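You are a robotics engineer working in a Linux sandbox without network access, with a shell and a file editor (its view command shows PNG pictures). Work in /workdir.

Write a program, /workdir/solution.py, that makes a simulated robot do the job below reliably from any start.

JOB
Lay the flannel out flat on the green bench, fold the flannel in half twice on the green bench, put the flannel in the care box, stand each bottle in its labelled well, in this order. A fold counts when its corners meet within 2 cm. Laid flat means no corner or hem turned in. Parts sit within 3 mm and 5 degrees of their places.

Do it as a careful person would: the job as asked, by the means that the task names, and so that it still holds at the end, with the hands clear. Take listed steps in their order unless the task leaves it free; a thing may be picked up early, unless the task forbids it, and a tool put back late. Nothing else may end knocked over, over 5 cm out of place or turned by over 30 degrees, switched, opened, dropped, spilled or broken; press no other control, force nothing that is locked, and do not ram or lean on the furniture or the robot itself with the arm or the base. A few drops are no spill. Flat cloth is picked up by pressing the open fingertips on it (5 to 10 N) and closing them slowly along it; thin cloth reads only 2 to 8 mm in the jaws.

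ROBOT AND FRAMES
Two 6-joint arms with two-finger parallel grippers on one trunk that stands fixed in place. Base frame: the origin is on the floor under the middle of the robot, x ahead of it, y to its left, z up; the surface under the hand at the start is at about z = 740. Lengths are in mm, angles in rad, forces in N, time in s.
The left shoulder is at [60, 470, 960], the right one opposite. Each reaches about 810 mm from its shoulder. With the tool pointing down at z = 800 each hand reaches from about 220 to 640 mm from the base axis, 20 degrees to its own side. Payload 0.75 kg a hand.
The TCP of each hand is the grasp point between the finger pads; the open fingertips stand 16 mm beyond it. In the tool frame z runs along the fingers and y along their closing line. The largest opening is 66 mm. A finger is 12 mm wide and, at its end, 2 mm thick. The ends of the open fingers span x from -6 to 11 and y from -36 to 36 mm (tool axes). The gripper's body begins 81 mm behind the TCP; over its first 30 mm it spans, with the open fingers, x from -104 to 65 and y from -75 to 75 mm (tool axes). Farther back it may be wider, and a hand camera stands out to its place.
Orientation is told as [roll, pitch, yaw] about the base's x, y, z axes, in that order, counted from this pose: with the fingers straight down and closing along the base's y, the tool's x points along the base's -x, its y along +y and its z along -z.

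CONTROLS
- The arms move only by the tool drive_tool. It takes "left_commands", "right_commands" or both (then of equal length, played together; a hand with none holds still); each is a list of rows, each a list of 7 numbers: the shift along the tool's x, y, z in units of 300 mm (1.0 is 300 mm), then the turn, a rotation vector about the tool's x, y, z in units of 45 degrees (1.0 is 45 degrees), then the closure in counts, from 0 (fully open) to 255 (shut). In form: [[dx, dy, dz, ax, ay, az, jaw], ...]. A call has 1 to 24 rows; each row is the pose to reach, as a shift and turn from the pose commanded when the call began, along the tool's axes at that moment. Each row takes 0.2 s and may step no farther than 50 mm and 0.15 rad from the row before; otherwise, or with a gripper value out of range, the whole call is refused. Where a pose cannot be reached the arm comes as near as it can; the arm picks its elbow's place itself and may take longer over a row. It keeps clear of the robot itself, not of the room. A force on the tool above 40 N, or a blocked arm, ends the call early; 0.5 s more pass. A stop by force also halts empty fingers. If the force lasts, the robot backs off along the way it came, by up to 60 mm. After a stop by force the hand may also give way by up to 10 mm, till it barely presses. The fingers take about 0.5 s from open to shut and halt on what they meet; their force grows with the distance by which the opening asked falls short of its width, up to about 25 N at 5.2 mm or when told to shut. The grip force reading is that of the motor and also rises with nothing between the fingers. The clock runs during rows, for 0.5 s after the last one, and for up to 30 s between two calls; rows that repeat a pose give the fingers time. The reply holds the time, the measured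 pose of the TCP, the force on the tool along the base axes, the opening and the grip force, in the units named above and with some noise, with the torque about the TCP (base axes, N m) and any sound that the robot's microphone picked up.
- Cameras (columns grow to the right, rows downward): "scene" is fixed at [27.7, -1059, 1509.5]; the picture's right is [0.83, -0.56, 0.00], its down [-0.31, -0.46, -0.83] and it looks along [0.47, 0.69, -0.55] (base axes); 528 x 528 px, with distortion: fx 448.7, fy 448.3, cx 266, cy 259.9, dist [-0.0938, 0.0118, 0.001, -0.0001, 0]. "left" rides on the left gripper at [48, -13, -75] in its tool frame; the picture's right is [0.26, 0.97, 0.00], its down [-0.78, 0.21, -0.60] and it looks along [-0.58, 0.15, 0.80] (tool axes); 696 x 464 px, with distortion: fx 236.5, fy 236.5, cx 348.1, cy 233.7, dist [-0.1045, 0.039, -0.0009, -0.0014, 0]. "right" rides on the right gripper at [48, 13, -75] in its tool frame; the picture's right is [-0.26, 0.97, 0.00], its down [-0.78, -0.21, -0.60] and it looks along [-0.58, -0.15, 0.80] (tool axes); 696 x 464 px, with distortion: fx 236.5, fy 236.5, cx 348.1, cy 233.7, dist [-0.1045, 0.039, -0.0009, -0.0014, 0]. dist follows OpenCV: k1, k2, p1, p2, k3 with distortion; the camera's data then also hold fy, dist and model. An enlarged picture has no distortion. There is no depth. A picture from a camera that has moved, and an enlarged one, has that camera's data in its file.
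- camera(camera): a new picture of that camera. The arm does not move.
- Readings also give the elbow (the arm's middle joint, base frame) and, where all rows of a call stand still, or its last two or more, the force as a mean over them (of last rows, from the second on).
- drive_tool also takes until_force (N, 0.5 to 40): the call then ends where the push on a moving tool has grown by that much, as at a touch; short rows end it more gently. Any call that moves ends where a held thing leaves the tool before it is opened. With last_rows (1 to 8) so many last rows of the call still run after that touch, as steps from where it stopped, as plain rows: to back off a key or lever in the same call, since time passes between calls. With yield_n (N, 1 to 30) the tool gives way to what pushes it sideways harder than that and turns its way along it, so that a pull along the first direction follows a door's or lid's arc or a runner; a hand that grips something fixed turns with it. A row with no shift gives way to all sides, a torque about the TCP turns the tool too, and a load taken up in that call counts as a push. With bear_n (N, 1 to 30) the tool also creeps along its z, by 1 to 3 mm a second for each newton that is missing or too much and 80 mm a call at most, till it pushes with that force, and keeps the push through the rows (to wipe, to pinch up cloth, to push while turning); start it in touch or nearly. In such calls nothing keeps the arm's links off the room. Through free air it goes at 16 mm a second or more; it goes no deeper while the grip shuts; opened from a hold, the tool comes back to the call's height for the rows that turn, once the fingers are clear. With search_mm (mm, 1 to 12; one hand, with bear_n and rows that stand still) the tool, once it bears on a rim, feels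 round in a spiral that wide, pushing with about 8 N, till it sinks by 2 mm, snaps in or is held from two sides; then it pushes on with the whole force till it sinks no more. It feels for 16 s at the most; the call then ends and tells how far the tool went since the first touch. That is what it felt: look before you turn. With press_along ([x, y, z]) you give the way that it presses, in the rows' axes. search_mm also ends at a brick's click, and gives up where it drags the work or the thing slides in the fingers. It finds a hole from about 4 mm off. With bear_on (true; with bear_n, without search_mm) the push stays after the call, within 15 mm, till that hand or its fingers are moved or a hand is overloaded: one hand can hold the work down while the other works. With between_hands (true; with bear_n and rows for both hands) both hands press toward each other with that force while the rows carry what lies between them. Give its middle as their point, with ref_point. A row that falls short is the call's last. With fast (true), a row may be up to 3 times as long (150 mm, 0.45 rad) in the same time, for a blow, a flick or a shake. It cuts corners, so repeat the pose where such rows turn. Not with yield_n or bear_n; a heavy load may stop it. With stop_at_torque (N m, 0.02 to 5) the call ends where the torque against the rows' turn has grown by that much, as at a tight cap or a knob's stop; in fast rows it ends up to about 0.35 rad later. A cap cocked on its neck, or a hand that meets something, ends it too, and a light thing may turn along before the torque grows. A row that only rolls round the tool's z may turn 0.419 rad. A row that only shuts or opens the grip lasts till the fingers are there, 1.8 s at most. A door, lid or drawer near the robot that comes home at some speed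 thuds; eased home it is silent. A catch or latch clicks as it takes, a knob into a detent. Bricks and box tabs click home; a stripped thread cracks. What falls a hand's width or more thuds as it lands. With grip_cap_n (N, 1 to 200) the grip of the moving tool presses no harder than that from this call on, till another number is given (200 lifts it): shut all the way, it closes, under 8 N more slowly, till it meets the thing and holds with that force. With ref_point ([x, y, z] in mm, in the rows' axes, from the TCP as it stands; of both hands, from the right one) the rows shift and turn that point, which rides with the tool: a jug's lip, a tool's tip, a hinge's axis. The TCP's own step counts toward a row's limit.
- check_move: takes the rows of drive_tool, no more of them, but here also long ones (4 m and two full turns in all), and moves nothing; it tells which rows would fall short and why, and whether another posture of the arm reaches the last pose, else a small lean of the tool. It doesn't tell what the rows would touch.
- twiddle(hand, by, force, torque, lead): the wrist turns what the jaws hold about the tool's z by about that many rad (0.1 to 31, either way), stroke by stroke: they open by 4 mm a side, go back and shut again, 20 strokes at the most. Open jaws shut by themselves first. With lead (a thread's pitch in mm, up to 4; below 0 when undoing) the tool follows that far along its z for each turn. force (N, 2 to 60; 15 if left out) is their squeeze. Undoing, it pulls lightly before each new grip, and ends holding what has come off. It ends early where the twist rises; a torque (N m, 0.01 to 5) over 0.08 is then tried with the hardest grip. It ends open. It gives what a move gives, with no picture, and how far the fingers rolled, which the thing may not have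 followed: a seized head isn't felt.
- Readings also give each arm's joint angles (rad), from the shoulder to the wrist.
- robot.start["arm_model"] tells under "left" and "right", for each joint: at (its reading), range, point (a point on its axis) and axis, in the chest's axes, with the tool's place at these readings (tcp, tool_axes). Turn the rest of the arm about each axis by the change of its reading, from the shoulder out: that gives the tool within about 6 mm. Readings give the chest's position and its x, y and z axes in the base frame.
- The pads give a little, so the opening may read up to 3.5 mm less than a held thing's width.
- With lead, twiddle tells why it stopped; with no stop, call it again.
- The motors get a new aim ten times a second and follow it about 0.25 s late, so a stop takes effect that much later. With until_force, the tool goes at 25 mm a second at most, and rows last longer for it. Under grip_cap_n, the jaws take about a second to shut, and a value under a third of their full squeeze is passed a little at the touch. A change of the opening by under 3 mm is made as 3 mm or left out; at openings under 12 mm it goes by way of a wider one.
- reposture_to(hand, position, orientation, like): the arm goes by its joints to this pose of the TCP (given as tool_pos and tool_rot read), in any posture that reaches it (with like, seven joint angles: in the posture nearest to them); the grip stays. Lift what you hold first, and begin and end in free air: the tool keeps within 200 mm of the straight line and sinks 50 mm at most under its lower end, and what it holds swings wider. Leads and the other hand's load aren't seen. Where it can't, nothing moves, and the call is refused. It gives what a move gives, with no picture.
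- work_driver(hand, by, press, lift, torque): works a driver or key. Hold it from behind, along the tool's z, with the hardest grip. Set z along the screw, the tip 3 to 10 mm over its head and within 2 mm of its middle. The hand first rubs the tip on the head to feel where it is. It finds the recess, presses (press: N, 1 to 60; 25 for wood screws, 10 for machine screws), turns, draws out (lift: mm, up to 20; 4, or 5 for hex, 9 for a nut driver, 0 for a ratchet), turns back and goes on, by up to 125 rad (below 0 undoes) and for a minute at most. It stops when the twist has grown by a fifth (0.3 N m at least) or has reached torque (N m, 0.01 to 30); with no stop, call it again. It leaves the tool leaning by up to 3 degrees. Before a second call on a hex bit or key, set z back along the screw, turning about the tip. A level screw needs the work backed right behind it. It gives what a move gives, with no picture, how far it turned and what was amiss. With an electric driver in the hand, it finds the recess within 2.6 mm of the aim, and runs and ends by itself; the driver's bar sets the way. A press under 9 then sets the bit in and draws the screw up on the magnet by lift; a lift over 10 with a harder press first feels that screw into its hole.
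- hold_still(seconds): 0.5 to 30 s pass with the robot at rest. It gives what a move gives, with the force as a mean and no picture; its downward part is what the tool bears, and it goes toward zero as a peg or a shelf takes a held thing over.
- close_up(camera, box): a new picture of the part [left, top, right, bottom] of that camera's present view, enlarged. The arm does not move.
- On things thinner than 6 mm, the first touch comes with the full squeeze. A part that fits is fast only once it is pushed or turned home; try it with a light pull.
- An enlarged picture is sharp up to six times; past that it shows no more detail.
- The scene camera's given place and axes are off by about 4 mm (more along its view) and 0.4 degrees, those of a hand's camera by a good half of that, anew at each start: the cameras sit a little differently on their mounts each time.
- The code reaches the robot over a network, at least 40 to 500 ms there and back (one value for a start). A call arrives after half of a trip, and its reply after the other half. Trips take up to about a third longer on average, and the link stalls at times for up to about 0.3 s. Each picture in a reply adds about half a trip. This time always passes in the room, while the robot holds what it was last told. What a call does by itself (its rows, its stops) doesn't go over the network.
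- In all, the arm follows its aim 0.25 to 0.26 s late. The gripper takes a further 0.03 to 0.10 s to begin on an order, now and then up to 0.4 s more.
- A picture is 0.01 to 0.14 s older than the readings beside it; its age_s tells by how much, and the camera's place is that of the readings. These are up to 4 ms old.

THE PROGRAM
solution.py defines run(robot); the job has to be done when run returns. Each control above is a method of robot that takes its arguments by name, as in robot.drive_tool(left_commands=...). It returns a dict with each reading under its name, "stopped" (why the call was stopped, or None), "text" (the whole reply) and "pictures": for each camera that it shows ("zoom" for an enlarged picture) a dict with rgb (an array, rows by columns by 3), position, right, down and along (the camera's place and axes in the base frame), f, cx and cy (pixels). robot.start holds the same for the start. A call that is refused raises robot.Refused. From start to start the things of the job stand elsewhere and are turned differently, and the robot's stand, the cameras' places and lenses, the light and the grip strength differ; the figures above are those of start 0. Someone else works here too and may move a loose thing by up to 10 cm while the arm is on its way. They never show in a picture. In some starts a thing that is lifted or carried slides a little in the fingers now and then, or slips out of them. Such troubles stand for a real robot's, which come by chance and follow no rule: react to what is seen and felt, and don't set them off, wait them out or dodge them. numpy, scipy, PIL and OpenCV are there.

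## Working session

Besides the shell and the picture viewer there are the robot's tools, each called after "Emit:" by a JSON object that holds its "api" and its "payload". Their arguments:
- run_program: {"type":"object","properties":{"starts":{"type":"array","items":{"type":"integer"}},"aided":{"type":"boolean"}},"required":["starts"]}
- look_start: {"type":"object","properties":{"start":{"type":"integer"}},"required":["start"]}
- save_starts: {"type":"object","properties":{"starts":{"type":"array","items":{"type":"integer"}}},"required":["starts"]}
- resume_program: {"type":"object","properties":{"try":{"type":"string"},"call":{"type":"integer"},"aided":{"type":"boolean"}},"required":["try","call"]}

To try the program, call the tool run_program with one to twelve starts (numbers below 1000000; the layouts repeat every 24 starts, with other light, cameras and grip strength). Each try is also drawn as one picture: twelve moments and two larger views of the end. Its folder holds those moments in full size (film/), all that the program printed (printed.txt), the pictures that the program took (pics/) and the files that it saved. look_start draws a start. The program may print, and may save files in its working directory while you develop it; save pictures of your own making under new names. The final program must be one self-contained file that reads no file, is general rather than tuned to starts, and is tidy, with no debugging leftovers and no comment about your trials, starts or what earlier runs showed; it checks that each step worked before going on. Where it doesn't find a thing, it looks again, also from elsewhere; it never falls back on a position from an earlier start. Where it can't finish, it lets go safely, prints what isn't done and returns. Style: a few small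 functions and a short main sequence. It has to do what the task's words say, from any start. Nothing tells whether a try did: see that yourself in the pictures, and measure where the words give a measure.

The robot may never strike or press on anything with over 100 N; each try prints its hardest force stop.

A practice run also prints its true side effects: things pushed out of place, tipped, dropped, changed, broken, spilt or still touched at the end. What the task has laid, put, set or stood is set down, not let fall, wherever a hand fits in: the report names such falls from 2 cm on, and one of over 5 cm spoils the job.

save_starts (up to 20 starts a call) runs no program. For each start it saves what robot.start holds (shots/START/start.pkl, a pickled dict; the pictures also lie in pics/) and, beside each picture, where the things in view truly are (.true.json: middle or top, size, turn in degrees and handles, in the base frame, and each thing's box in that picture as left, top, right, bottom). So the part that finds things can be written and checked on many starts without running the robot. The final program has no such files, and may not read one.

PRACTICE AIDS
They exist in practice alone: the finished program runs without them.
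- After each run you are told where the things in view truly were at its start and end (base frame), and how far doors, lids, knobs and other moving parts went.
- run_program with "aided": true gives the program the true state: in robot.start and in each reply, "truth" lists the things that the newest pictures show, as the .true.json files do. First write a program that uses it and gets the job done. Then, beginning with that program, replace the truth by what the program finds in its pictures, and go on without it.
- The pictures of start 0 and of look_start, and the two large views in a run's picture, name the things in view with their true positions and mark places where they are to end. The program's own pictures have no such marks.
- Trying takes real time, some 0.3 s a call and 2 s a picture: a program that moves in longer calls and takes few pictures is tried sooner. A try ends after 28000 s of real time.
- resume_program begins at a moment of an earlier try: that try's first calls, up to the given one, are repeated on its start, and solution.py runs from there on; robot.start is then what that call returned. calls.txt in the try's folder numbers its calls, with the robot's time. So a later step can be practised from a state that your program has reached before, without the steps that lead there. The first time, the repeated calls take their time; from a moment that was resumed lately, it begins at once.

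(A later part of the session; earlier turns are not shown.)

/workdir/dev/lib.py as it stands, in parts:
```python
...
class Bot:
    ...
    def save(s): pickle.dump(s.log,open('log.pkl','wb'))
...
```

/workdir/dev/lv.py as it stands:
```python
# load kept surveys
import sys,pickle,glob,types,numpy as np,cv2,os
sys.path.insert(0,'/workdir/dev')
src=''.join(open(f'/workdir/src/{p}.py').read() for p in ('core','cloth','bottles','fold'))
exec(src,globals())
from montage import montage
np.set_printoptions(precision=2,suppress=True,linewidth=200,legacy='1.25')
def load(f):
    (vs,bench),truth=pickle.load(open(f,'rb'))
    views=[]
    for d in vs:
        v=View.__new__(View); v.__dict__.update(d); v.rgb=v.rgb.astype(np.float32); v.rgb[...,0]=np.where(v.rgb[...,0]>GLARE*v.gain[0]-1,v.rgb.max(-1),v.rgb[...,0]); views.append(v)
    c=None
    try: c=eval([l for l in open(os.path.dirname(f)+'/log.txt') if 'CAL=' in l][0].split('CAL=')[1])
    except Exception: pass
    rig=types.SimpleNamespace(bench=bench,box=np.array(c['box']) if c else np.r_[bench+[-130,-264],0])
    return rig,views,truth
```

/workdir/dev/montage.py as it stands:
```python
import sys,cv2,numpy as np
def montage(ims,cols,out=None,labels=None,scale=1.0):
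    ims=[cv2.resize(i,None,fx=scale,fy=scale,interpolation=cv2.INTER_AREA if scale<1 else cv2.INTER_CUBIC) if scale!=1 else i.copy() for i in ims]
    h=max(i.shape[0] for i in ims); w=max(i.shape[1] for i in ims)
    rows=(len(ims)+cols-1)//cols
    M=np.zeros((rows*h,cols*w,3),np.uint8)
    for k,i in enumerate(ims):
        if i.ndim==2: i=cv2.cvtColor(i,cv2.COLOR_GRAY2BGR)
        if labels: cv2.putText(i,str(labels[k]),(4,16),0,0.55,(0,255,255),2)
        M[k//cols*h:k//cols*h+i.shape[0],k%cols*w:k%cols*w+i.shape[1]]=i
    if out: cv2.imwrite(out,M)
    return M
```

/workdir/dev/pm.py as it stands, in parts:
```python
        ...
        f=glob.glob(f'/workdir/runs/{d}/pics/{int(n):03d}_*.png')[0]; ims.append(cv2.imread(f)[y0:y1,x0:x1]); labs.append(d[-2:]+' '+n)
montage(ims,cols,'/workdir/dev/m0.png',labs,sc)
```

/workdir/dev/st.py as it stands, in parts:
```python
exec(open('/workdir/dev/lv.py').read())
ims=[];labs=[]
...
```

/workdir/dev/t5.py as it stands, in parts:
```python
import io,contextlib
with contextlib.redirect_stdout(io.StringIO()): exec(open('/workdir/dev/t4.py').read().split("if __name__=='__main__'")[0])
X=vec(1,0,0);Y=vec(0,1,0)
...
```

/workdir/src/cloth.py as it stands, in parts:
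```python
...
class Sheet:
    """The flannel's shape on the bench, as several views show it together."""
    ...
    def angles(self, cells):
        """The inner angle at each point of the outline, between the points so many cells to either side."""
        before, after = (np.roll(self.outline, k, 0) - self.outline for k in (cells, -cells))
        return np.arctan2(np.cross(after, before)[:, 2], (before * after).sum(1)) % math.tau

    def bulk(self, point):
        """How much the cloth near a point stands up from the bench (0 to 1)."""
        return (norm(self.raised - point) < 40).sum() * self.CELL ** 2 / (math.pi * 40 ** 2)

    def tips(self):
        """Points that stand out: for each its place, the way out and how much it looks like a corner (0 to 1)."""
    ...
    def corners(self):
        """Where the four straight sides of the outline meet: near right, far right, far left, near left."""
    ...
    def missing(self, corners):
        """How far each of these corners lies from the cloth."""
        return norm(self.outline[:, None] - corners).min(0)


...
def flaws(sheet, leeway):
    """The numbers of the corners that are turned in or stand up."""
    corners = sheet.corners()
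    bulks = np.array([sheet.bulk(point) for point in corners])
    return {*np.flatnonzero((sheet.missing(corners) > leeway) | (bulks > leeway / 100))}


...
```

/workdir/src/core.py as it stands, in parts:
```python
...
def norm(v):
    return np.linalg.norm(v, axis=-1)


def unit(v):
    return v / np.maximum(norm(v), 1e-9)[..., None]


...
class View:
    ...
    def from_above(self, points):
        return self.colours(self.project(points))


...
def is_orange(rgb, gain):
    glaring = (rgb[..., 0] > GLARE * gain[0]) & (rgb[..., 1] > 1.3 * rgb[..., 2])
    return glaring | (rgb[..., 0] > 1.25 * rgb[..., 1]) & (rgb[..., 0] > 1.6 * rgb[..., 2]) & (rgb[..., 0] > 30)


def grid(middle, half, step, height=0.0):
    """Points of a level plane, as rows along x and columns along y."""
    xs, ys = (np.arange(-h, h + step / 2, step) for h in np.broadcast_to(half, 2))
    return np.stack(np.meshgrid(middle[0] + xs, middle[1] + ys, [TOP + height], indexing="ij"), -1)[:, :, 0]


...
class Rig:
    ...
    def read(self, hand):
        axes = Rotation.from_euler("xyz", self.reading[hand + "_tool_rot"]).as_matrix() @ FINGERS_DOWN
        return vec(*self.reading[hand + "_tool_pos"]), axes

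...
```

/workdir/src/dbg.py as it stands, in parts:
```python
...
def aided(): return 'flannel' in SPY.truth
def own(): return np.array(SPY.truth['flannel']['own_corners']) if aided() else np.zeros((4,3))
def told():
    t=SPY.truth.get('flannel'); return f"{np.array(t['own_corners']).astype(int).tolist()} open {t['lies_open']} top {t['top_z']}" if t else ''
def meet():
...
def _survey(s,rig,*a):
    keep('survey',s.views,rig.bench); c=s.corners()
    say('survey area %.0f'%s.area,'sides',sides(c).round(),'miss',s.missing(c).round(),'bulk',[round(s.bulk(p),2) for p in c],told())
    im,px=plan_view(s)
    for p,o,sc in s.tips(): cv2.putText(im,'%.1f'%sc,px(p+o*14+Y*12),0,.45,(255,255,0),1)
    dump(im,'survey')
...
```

```bash
cd /workdir; for f in g1 g2 g3 g4 g5 g6 g7 g8 g9 g10 g11 g12; do echo "#### $f $(date -r dev/$f.py +%H:%M)"; cat dev/$f.py | cut -c1-170 | head -24; done | head -190
```

```text
#### g1 14:46
def run(robot):
    rig=begin(robot); cal_load(rig,CAL); park(rig,['right']); snap(rig,'start',None,230)
    c=own(); L=c[np.argmax(c@vec(1,1,0))]; R=c[np.argmax(c@vec(1,-1,0))]
    h='left'; hview(rig,h,L,'L0')
    p=L+vec(-10,-14,0); A=best_axes(h,p,0)
    stand(rig,{h:(p,A)},0,24); rig.bear({h:[(Z0,Z0,g) for g in [0]*12+[*np.linspace(4,66,12)]]},4); state(rig,h,'spread'); say(told()); rise(rig,[h],70); hview(rig,h,L,'L
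    m=c.mean(0)+vec(60,40,0); stand(rig,{h:(m,best_axes(h,m,0))},66); rig.bear({h:[(Z0,Z0,66)]*8},5)
    h='right'; hview(rig,h,R,'R0')
    p=R+vec(-12,60,0); A=best_axes(h,p,.6); stand(rig,{h:(p,A)},0)
    rig.bear({h:[(Z0,Z0,0)]*6+[(-Y*d,Z0,0) for d in np.linspace(6,105,18)]},2.5); state(rig,h,'wiped'); say(told()); rise(rig,[h],70); hview(rig,h,R,'R1')
    park(rig); snap(rig,'end',None,230)
#### g2 15:50
def run(robot):
    rig=begin(robot); cal_load(rig,CAL); s=survey(rig,vec(450,0,740)); c=s.corners(); say(c[:,:2].tolist())
    park(rig,['left']); h='right'; k=c[1]; out=unit(k-s.middle); snap(rig,'c',k-20*out,60); hview(rig,h,k-15*out,'R0')
    p=k-62*out; A=best_axes(h,p,bearing(out)+math.pi/2); say('yaw',bearing(-A[:,0]),tilt_of(A))
    pinch(rig,{h:(p,A)},30); snap(rig,'pinched',k-20*out,60); dump(rig.look(h),'cam')
    rig.move({h:[(at_height(rig.tip(h),35),A)]},10); snap(rig,'up35',k-20*out+20*UP,60); dump(rig.look(h),'cam')
    rig.move({h:[(at_height(rig.tip(h),80),A)]},10); snap(rig,'up80',k-20*out+50*UP,60); dump(rig.look(h),'cam')
#### g3 15:59
def lv(rig,p,name):
    "zoomed look by the left hand"
    v=rig.look('left'); u=v.project(p).astype(int); v=rig.look('left',[u[0]-48,u[1]-40,u[0]+48,u[1]+40]); dump(v.rgb[::-1,::-1],name); say(name,own()[1],'tip',rig.tip('ri
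def run(robot):
    rig=begin(robot); cal_load(rig,CAL); k=vec(585.5,-122,740); out=unit(vec(1,-1,0)); h='right'
    rig.move({'left':[(vec(500,160,800),facing(-1.25,.7))]})
    p=k-60*out; A=best_axes(h,p,bearing(out)+math.pi/2); side=np.cross(out,UP)
    pinch(rig,{h:(p,A)},42); lv(rig,k-30*out,'pinched'); t=rig.tip(h)
    def at(d,z,r): return leaned(h,at_height(t+d*out,z),turn(side*r)@A)
    rig.move({h:[at(0,40,.3),at(0,52,.85)]},10); lv(rig,k-30*out,'rolled')
    rig.move({h:[at(-12,30,.85)]},8); lv(rig,k-30*out,'mid')
    rig.move({h:[at(-28,16,.8)]},8); lv(rig,k-30*out,'down')
    rig.move({h:[at(-30,14,0)]},8); lv(rig,k-30*out,'back')
    rig.bear({h:[(Z0,Z0,g) for g in [0]*8+[*np.linspace(4,30,8)]]},4); lv(rig,k-30*out,'opened')
    rise(rig,[h],80); lv(rig,k-30*out,'free'); say(told())
#### g4 16:01
def lv(rig,h,p,name):
    "zoomed look by a hand"
    v=rig.look(h); u=np.clip(v.project(p).astype(int),[49,41],[646,422]); v=rig.look(h,[u[0]-48,u[1]-40,u[0]+48,u[1]+40]); dump(v.rgb[::-1,::-1],name); c=own(); say(name,
def run(robot):
    rig=begin(robot); cal_load(rig,CAL); s=survey(rig,vec(470,0,740)); c=s.corners(); say(c[:,:2].tolist()); miss=s.missing(c)
    for n,h,o,eye in ((0,'right','left',(vec(330,50,800),facing(-1.5,.6))),(2,'left','right',(vec(540,-40,800),facing(1.1,.6)))):
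        k=c[n]; out=unit(k-s.middle); rig.move({o:[eye]}); lv(rig,o,k,'before')
        p=k-(miss[n]+22)*out; A=best_axes(h,p,bearing(out)); say('yaw',bearing(-A[:,0]),tilt_of(A)); rig.gap[h]=0
        rig.move({h:[(at_height(p,90),A),(at_height(p,25),A)]}); rig.settle({h:(at_height(p,16),A)}); lv(rig,o,k,'inside')
        q=k-(miss[n]-4)*out-4*level(k-SHOULDER[h])
        rig.move({h:[(at_height(q,14),A)]},6); rig.settle({h:(at_height(q,14),A)}); lv(rig,o,k,'pushed')
        rig.bear({h:[(Z0,Z0,0)]*12},5); lv(rig,o,k,'pressed')
        rise(rig,[h],80); lv(rig,o,k,'free'); rise(rig,HANDS); rig.move({x:[watching(x,s.middle)] for x in HANDS})
    survey(rig,vec(470,0,740))
#### g5 16:13
def lv(rig,h,p,name):
    "zoomed look by a hand"
    v=rig.look(h); u=np.clip(v.project(p).astype(int),[49,41],[646,422]); v=rig.look(h,[u[0]-48,u[1]-40,u[0]+48,u[1]+40]); dump(v.rgb[::-1,::-1],name); c=own(); say(name,
def run(robot):
    rig=begin(robot); cal_load(rig,CAL); s=survey(rig,vec(470,0,740)); c=s.corners(); miss=s.missing(c)
    for n in (0,2):
        k=c[n]; t=time.time(); h,(p,A),(a,B)=plan_wipe(s,k,miss[n]+26); o=OTHER[h]; out=level(k-p); say('plan',h,p,a,time.time()-t)
        pin(rig,o,a,B); lv(rig,o,k,'before'); stand(rig,{h:(p,A)},0)
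        rig.bear({h:[(Z0,Z0,0)]*8+[(out*d,Z0,0) for d in np.linspace(3,30,10)]},2); lv(rig,o,k,'half')
        rig.bear({h:[(out*d,Z0,0) for d in np.linspace(3,40,12)]},2); lv(rig,o,k,'end')
        rise(rig,[h],80); lv(rig,o,k,'free'); rise(rig,HANDS); rig.move({x:[watching(x,s.middle)] for x in HANDS}); snap(rig,'s',k,60)
    survey(rig,vec(470,0,740))
#### g6 
#### g7 
#### g8 
#### g9 
#### g10 16:37
def sweep(rig, hand, corner, way, depth, roll, force=4):
    start=corner-depth*way
    axes=best_axes(hand,start+30*way,bearing(way)+math.pi/2)
    axes=turn(roll*np.cross(way,UP))@axes
    stand(rig,{hand:(start,axes)},0.0); state(rig,hand,'stood')
    gaps=[0.0]*9+[*np.linspace(4,66,13)]+[66.]*2
    rig.bear({hand:[(unit(way+roll*UP)*g/2,STILL,g) for g in gaps]},force); state(rig,hand,'swept')
    t,a=rig.pose(hand); say('roll now',round(float(a[2,1]*np.sign(a[:,1]@way)),3))
    snap(rig,'during',corner,90)
    rise(rig,[hand])
def run(robot):
    rig=begin(robot); cal_load(rig,CAL)
    sheet=survey(rig,vec(490,0,TOP)); c=sheet.corners()
    for k in flaws(sheet):
        hand='left' if c[k][1]>sheet.middle[1] else 'right'
        hview(rig,hand,c[k],'before')
        sweep(rig,hand,c[k],unit(c[k]-sheet.middle),66,0.05)
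        hview(rig,hand,c[k],'after')
        rig.move({hand:[watching(hand,sheet.middle)]})
    survey(rig,sheet.middle)
#### g11 16:41
def run(robot):
    rig=begin(robot); cal_load(rig,CAL); mid=vec(450,lane(rig),TOP)
    sheet=survey(rig,mid)
    pair=hem_pair(sheet,False,65)
    for h in HANDS: take(rig,sheet,h,*pair[h])
    lay(rig,sheet,turn_over=True)
    sheet=survey(rig,mid); c=sheet.corners()
    for k in flaws(sheet):
        if k in (0,3): sweep(rig,c[k],unit(unit(c[k]-c[k-1])+unit(c[k]-c[k-3])))
    sheet=survey(rig,mid)
    pair=hem_pair(sheet,False,0)
    for h in HANDS: take(rig,sheet,h,*pair[h])
    lay(rig,sheet,turn_over=False)
    sheet=survey(rig,mid)
#### g12 17:18
def run(robot):
    rig=setup(robot); h='right'
    rig.gap[h]=OPEN
    for n in ('polish bottle','oil bottle'):
        b=SPY.truth.get(n); say(n,b)
    P={'polish':vec(616,-368,TOP),'oil':vec(696,-484,TOP)}
    rig.move({h:[watching(h,vec(650,-400,TOP))]}); v=rig.look(h); dump(v,'watch')
    for n,p in P.items():
        t,a=reaching(h,at_height(p,65)); say(n,tilt_of(a))
        rig.move({h:[(t-110*a[:,2]+20*UP,a)]}); v=rig.look(h); dump(v,n); keep(n,v)
        u=v.project(at_height(p,50)); dump(rig.look(h,[u[0]-80,u[1]-80,u[0]+80,u[1]+80]),n+'zoom')
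        dump(rig.look_at(at_height(p,50),80),n+'scene')
        rig.move({h:[watching(h,vec(650,-400,TOP))]})
    w=on_box(rig.box,vec(0,-130,26))
    for dx,z in ((-100,150),(-60,110)):
        rig.move({h:[(at_height(w+dx*X,z),facing(0,0))]}); v=rig.look(h); dump(v,'wells'); keep('wells',v)
    say({k:v for k,v in SPY.truth.items() if 'box' in k or 'bottle' in k})date: dev/g6.py: No such file or directory
cat: dev/g6.py: No such file or directory
date: dev/g7.py: No such file or directory
cat: dev/g7.py: No such file or directory
date: dev/g8.py: No such file or directory
cat: dev/g8.py: No such file or directory
date: dev/g9.py: No such file or directory
cat: dev/g9.py: No such file or directory
```

```bash
cd /workdir; cat > dev/ec.py <<'E'
exec(open('/workdir/dev/lv.py').read())
ims=[];labs=[]
for f in sorted(glob.glob(f'/workdir/runs/{sys.argv[1]}/k*_survey.pkl')):
    rig,views,t=load(f); fl=t['flannel']
    if fl['lies_open']<0.9: continue
    s=Sheet(rig,views); c=s.corners(); own=np.array(fl['own_corners']); miss=s.missing(c)
    for k in range(4):
        j=norm(own-c[k]).argmin(); d=norm((own[j]-c[k])[:2])
        if k in flaws(s,9) or d>12:
            g=grid(c[k]+25*unit(s.middle-c[k]),55,.55,1)
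            v=max(views,key=lambda v:is_orange(v.from_above(g),v.gain).mean()-2*(v.from_above(g).max(-1)<45).mean()+.05*(v.camera=='scene'))
            im=np.clip(v.from_above(g),0,255).astype(np.uint8)[::-1,::-1,::-1].copy(); o=(g[-1,-1]-own[j])/.55
            cv2.circle(im,(int(o[1]),int(o[0])),3,(255,0,0),1)
            cv2.putText(im,'c%d d%d z%d m%d b%d'%(j,d,own[j][2]-741,miss[k],100*s.bulk(c[k])),(2,195),0,.5,(255,255,255),1)
            ims.append(im); labs.append(f.split('start')[1].split('_')[0]+' k%d'%k)
montage(ims,9,'/workdir/dev/m0.png',labs,0.95); print(len(ims))
E
python3 dev/ec.py '067_*'
```

```text
62
```

View /workdir/dev/m0.png

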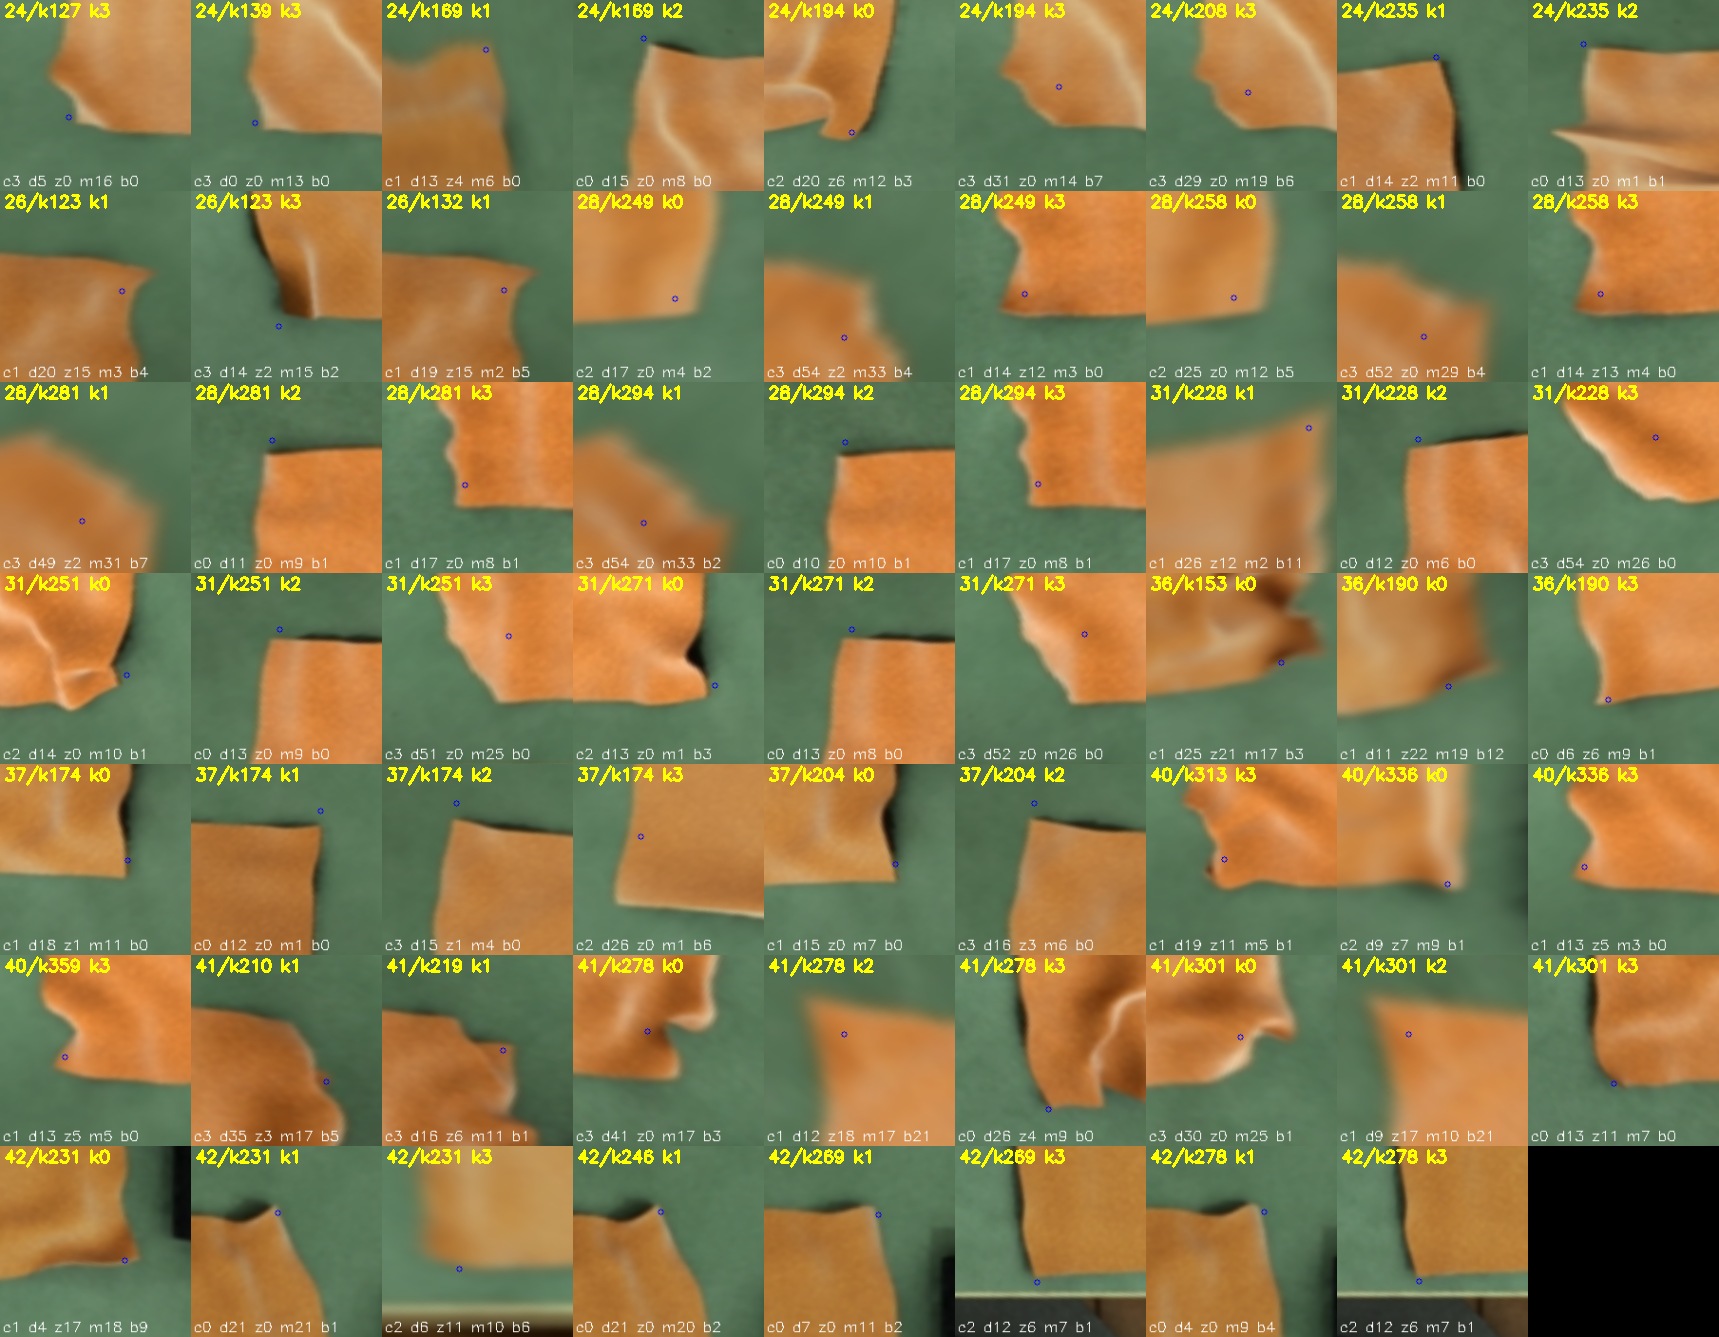

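```bash
cd /workdir; cat > dev/hp.py <<'E'
exec(open('/workdir/dev/lv.py').read())
ims=[];labs=[]
def add(f,half,step):
    rig,views,t=load(f); own=np.array(t['flannel']['own_corners']); s=Sheet(rig,views)
    g=grid(s.middle,half,step,1); v=max(views,key=lambda v:is_orange(v.from_above(g),v.gain).mean()-2*(v.from_above(g).max(-1)<45).mean()+.05*(v.camera=='scene'))
    im=np.clip(v.from_above(g),0,255).astype(np.uint8)[::-1,::-1,::-1].copy(); px=lambda p:tuple(((g[-1,-1]-p)/step)[1::-1].astype(int).tolist())
    for j,o in enumerate(own): cv2.circle(im,px(o),3,(255,0,0),1); cv2.putText(im,'%d z%d'%(j,o[2]-741),px(o),0,.4,(255,255,255),1)
    for p,o,sc in s.tips(): cv2.circle(im,px(p),2,(0,255,255),-1)
    ims.append(im); labs.append(f.split('start')[1].split('_')[0]+' %d,%d'%tuple(s.middle[:2]))
if __name__=='__main__':
    for d in sorted(glob.glob('/workdir/runs/067_*')): add(sorted(glob.glob(d+'/k*_survey.pkl'))[0],165,1.1)
    for n in (24,25,26,44,37,28): add(sorted(glob.glob(f'/workdir/runs/067_start{n}/k*_survey.pkl'))[1 if n not in(37,28) else 2],240,1.6)
    montage(ims,6,'/workdir/dev/m0.png',labs,1)
E
python3 dev/hp.py; for s in 24 25 26 44; do grep -E 'pair|pinch|stretched' runs/067_start$s/log.txt | head -8 | cut -c1-130| sed 's/^\[[^]]*\] //' | tr '\n' ';'; echo; done
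```

```text
pair [([417.0, 219.0], 'no', 'end', 0.0, 'c3'), ([481.0, 23.0], 'no', 'end', 0.7, 'c1')];pinch True 38 [('l', [423.0, 194.0], 7.2, 'd', 27)];pinch True 38 [('r', [472.0, 44.0], 4.6, 'd', 16)];stretched to 351 [1.9, 2.3] [11.8, -7.1, 3.7] [11.9, 7.0, 3.3];pair [([592.0, 194.0], 'true', 'end', 0.3, 'c3'), ([402.0, -9.0], 'true', 'end', 0.25, 'c2')];pinch True 38 [('l', [583.0, 173.0], 3.8, 'd', 14)];pinch True 38 [('r', [427.0, 0.0], 2.3, 'd', 23)];stretched to 228 [2.7, 1.9] [14.5, -10.6, 5.1] [14.8, 10.8, 4.7];
pair [([477.0, 275.0], 'true', 'end', 0.0, 'c3'), ([418.0, 35.0], 'no', 'end', 0.55, 'c1')];pinch True 38 [('l', [468.0, 251.0], 1.9, 'd', 2)];pinch True 38 [('r', [418.0, 55.0], 4.0, 'd', 23)];stretched to 334 [2.0, 3.7] [12.2, -8.8, 2.9] [11.3, 7.8, 4.1];pair [([607.0, 217.0], 'true', 'end', 0.3, 'c3'), ([415.0, 1.0], 'true', 'end', 0.5, 'c2')];pinch True 38 [('l', [597.0, 194.0], 2.3, 'd', 4)];pinch True 38 [('r', [441.0, 20.0], 2.4, 'd', 12)];stretched to 223 [2.3, 2.4] [13.3, -13.6, 4.8] [13.0, 12.2, 3.3];
pair [([371.0, 230.0], 'true', 'end', 0.0, 'c3'), ([479.0, 39.0], 'true', 'end', 0.55, 'c1')];pinch True 38 [('l', [368.0, 207.0], 1.8, 'd', 31)];pinch True 38 [('r', [465.0, 57.0], 3.5, 'd', 16)];stretched to 247 [1.4, 3.5] [13.1, -10.4, 3.2] [12.4, 9.7, 2.1];pair [([593.0, 194.0], 'no', 'end', 0.25, 'c3'), ([381.0, -31.0], 'true', 'end', 0.1, 'c0')];pinch True 38 [('l', [579.0, 176.0], 2.4, 'd', 15)];pinch True 38 [('r', [402.0, -18.0], 2.4, 'd', 23)];stretched to 255 [2.4, 2.1] [14.0, -12.4, 4.5] [11.6, 9.7, 1.0];
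pair [([478.0, 259.0], 'true', 'end', 0.0, 'c3'), ([400.0, 48.0], 'true', 'end', 0.45, 'c1')];pinch True 38 [('l', [459.0, 246.0], 2.3, 'd', 7)];pinch True 38 [('r', [396.0, 72.0], 2.1, 'd', 12)];stretched to 381 [2.3, 2.0] [10.0, -5.5, 0.8] [12.0, 7.3, 1.5];pair [([624.0, 223.0], 'true', 'end', 0.4, 'c3'), ([412.0, 30.0], 'true', 'end', 0.5, 'c2')];pinch True 38 [('l', [610.0, 202.0], 4.4, 'd', 8)];pinch True 38 [('r', [442.0, 34.0], 2.5, 'd', 4)];stretched to 234 [2.3, 2.3] [14.2, -9.3, 3.8] [11.9, 9.7, 3.1];
```

View /workdir/dev/m0.png

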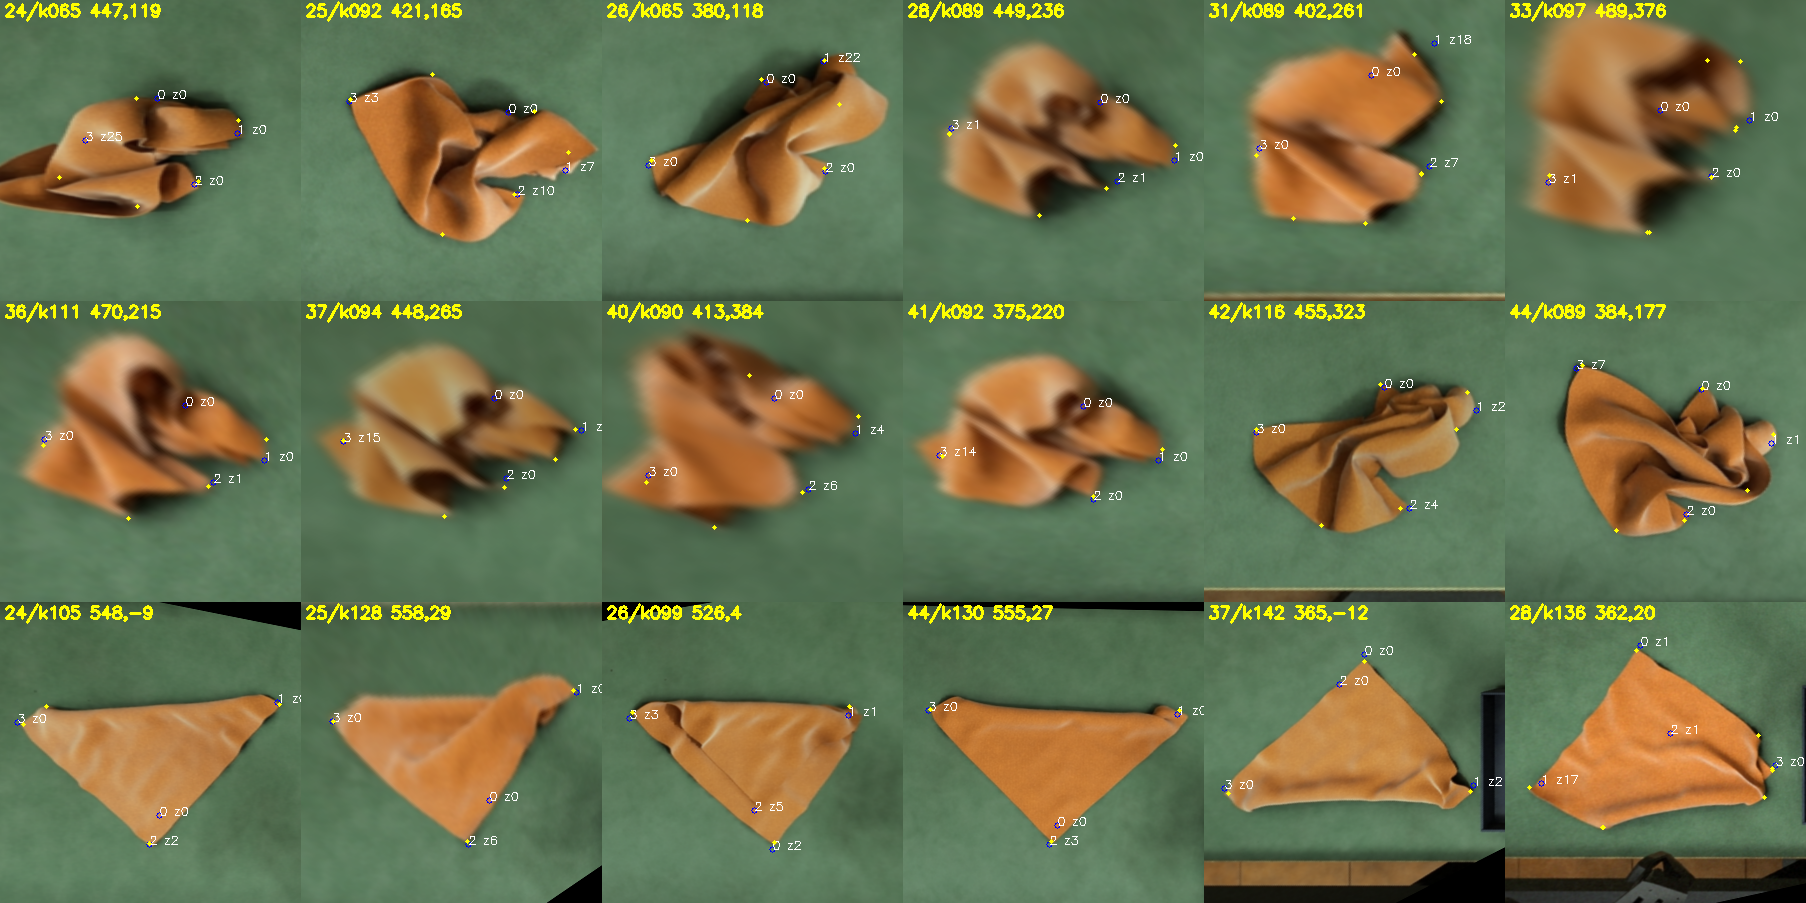

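```bash
cd /workdir; cat > dev/ef.py <<'E'
exec(open('/workdir/dev/lv.py').read())
rows=[]
for f in sorted(glob.glob(f'/workdir/runs/0[4-6]*/k*_survey.pkl')):
    if int(f.split('runs/')[1][:3])<47: continue
    try: rig,views,t=load(f); fl=t['flannel']
    except Exception: continue
    if fl['lies_open']<0.92: continue
    for v in views:
        if not hasattr(v,'gain'): v.gain=np.ones(3)
    s=Sheet(rig,views); c=s.corners(); own=np.array(fl['own_corners']); miss=s.missing(c)
    off=np.median([own[norm(own-c[k]).argmin()]-c[k] for k in range(4)],0)*[1,1,0]; own=own-off
    for k in range(4):
        j=norm(own-c[k]).argmin(); d=norm((own[j]-c[k])[:2]); depth=norm((s.outline-own[j])[:,:2]).min()
        near=norm(s.outline-c[k])<max(miss[k]+14,20)
        rows.append([d,depth,own[j][2]-741,miss[k],*[np.degrees(s.angles(n)[near].min()) for n in (7,12,20)],100*s.bulk(c[k]),int(f.split('runs/')[1][:3]),int(f.split('start')[1].split('/')[0]),int(f.split('/k')[1][:3]),k])
np.save('/workdir/dev/ef.npy',rows)
E
time python3 dev/ef.py; python3 - <<'E'
import numpy as np,cv2
r=np.load('/workdir/dev/ef.npy'); print(len(r))
im=np.full((520,1500,3),255,np.uint8)
for p,col in enumerate((4,5,6)):
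    for a in range(60,170,20): cv2.putText(im,str(a),(p*500,510-int((a-55)*4.3)),0,.4,(0,0,0)); cv2.line(im,(p*500+25,510-int((a-55)*4.3)),(p*500+480,510-int((a-55)*4.3)),(225,)*3)
    for m in range(0,41,5): cv2.putText(im,str(m),(p*500+25+m*11,518),0,.4,(0,0,0)); cv2.line(im,(p*500+30+m*11,0),(p*500+30+m*11,505),(225,)*3)
    for x in r:
        ear=x[0]>20 and x[1]>8; up=x[2]>12
        cv2.circle(im,(int(p*500+30+min(x[3],40)*11),int(510-(x[col]-55)*4.3)),3,(0,0,255) if ear else (255,0,255) if up else (0,160,255) if x[0]>16 else (0,160,0),-1 if ear else 1)
cv2.imwrite('/workdir/dev/m0.png',im)
E
```

```text
488
real	0m27.091s
user	0m25.278s
sys	0m2.278s
```

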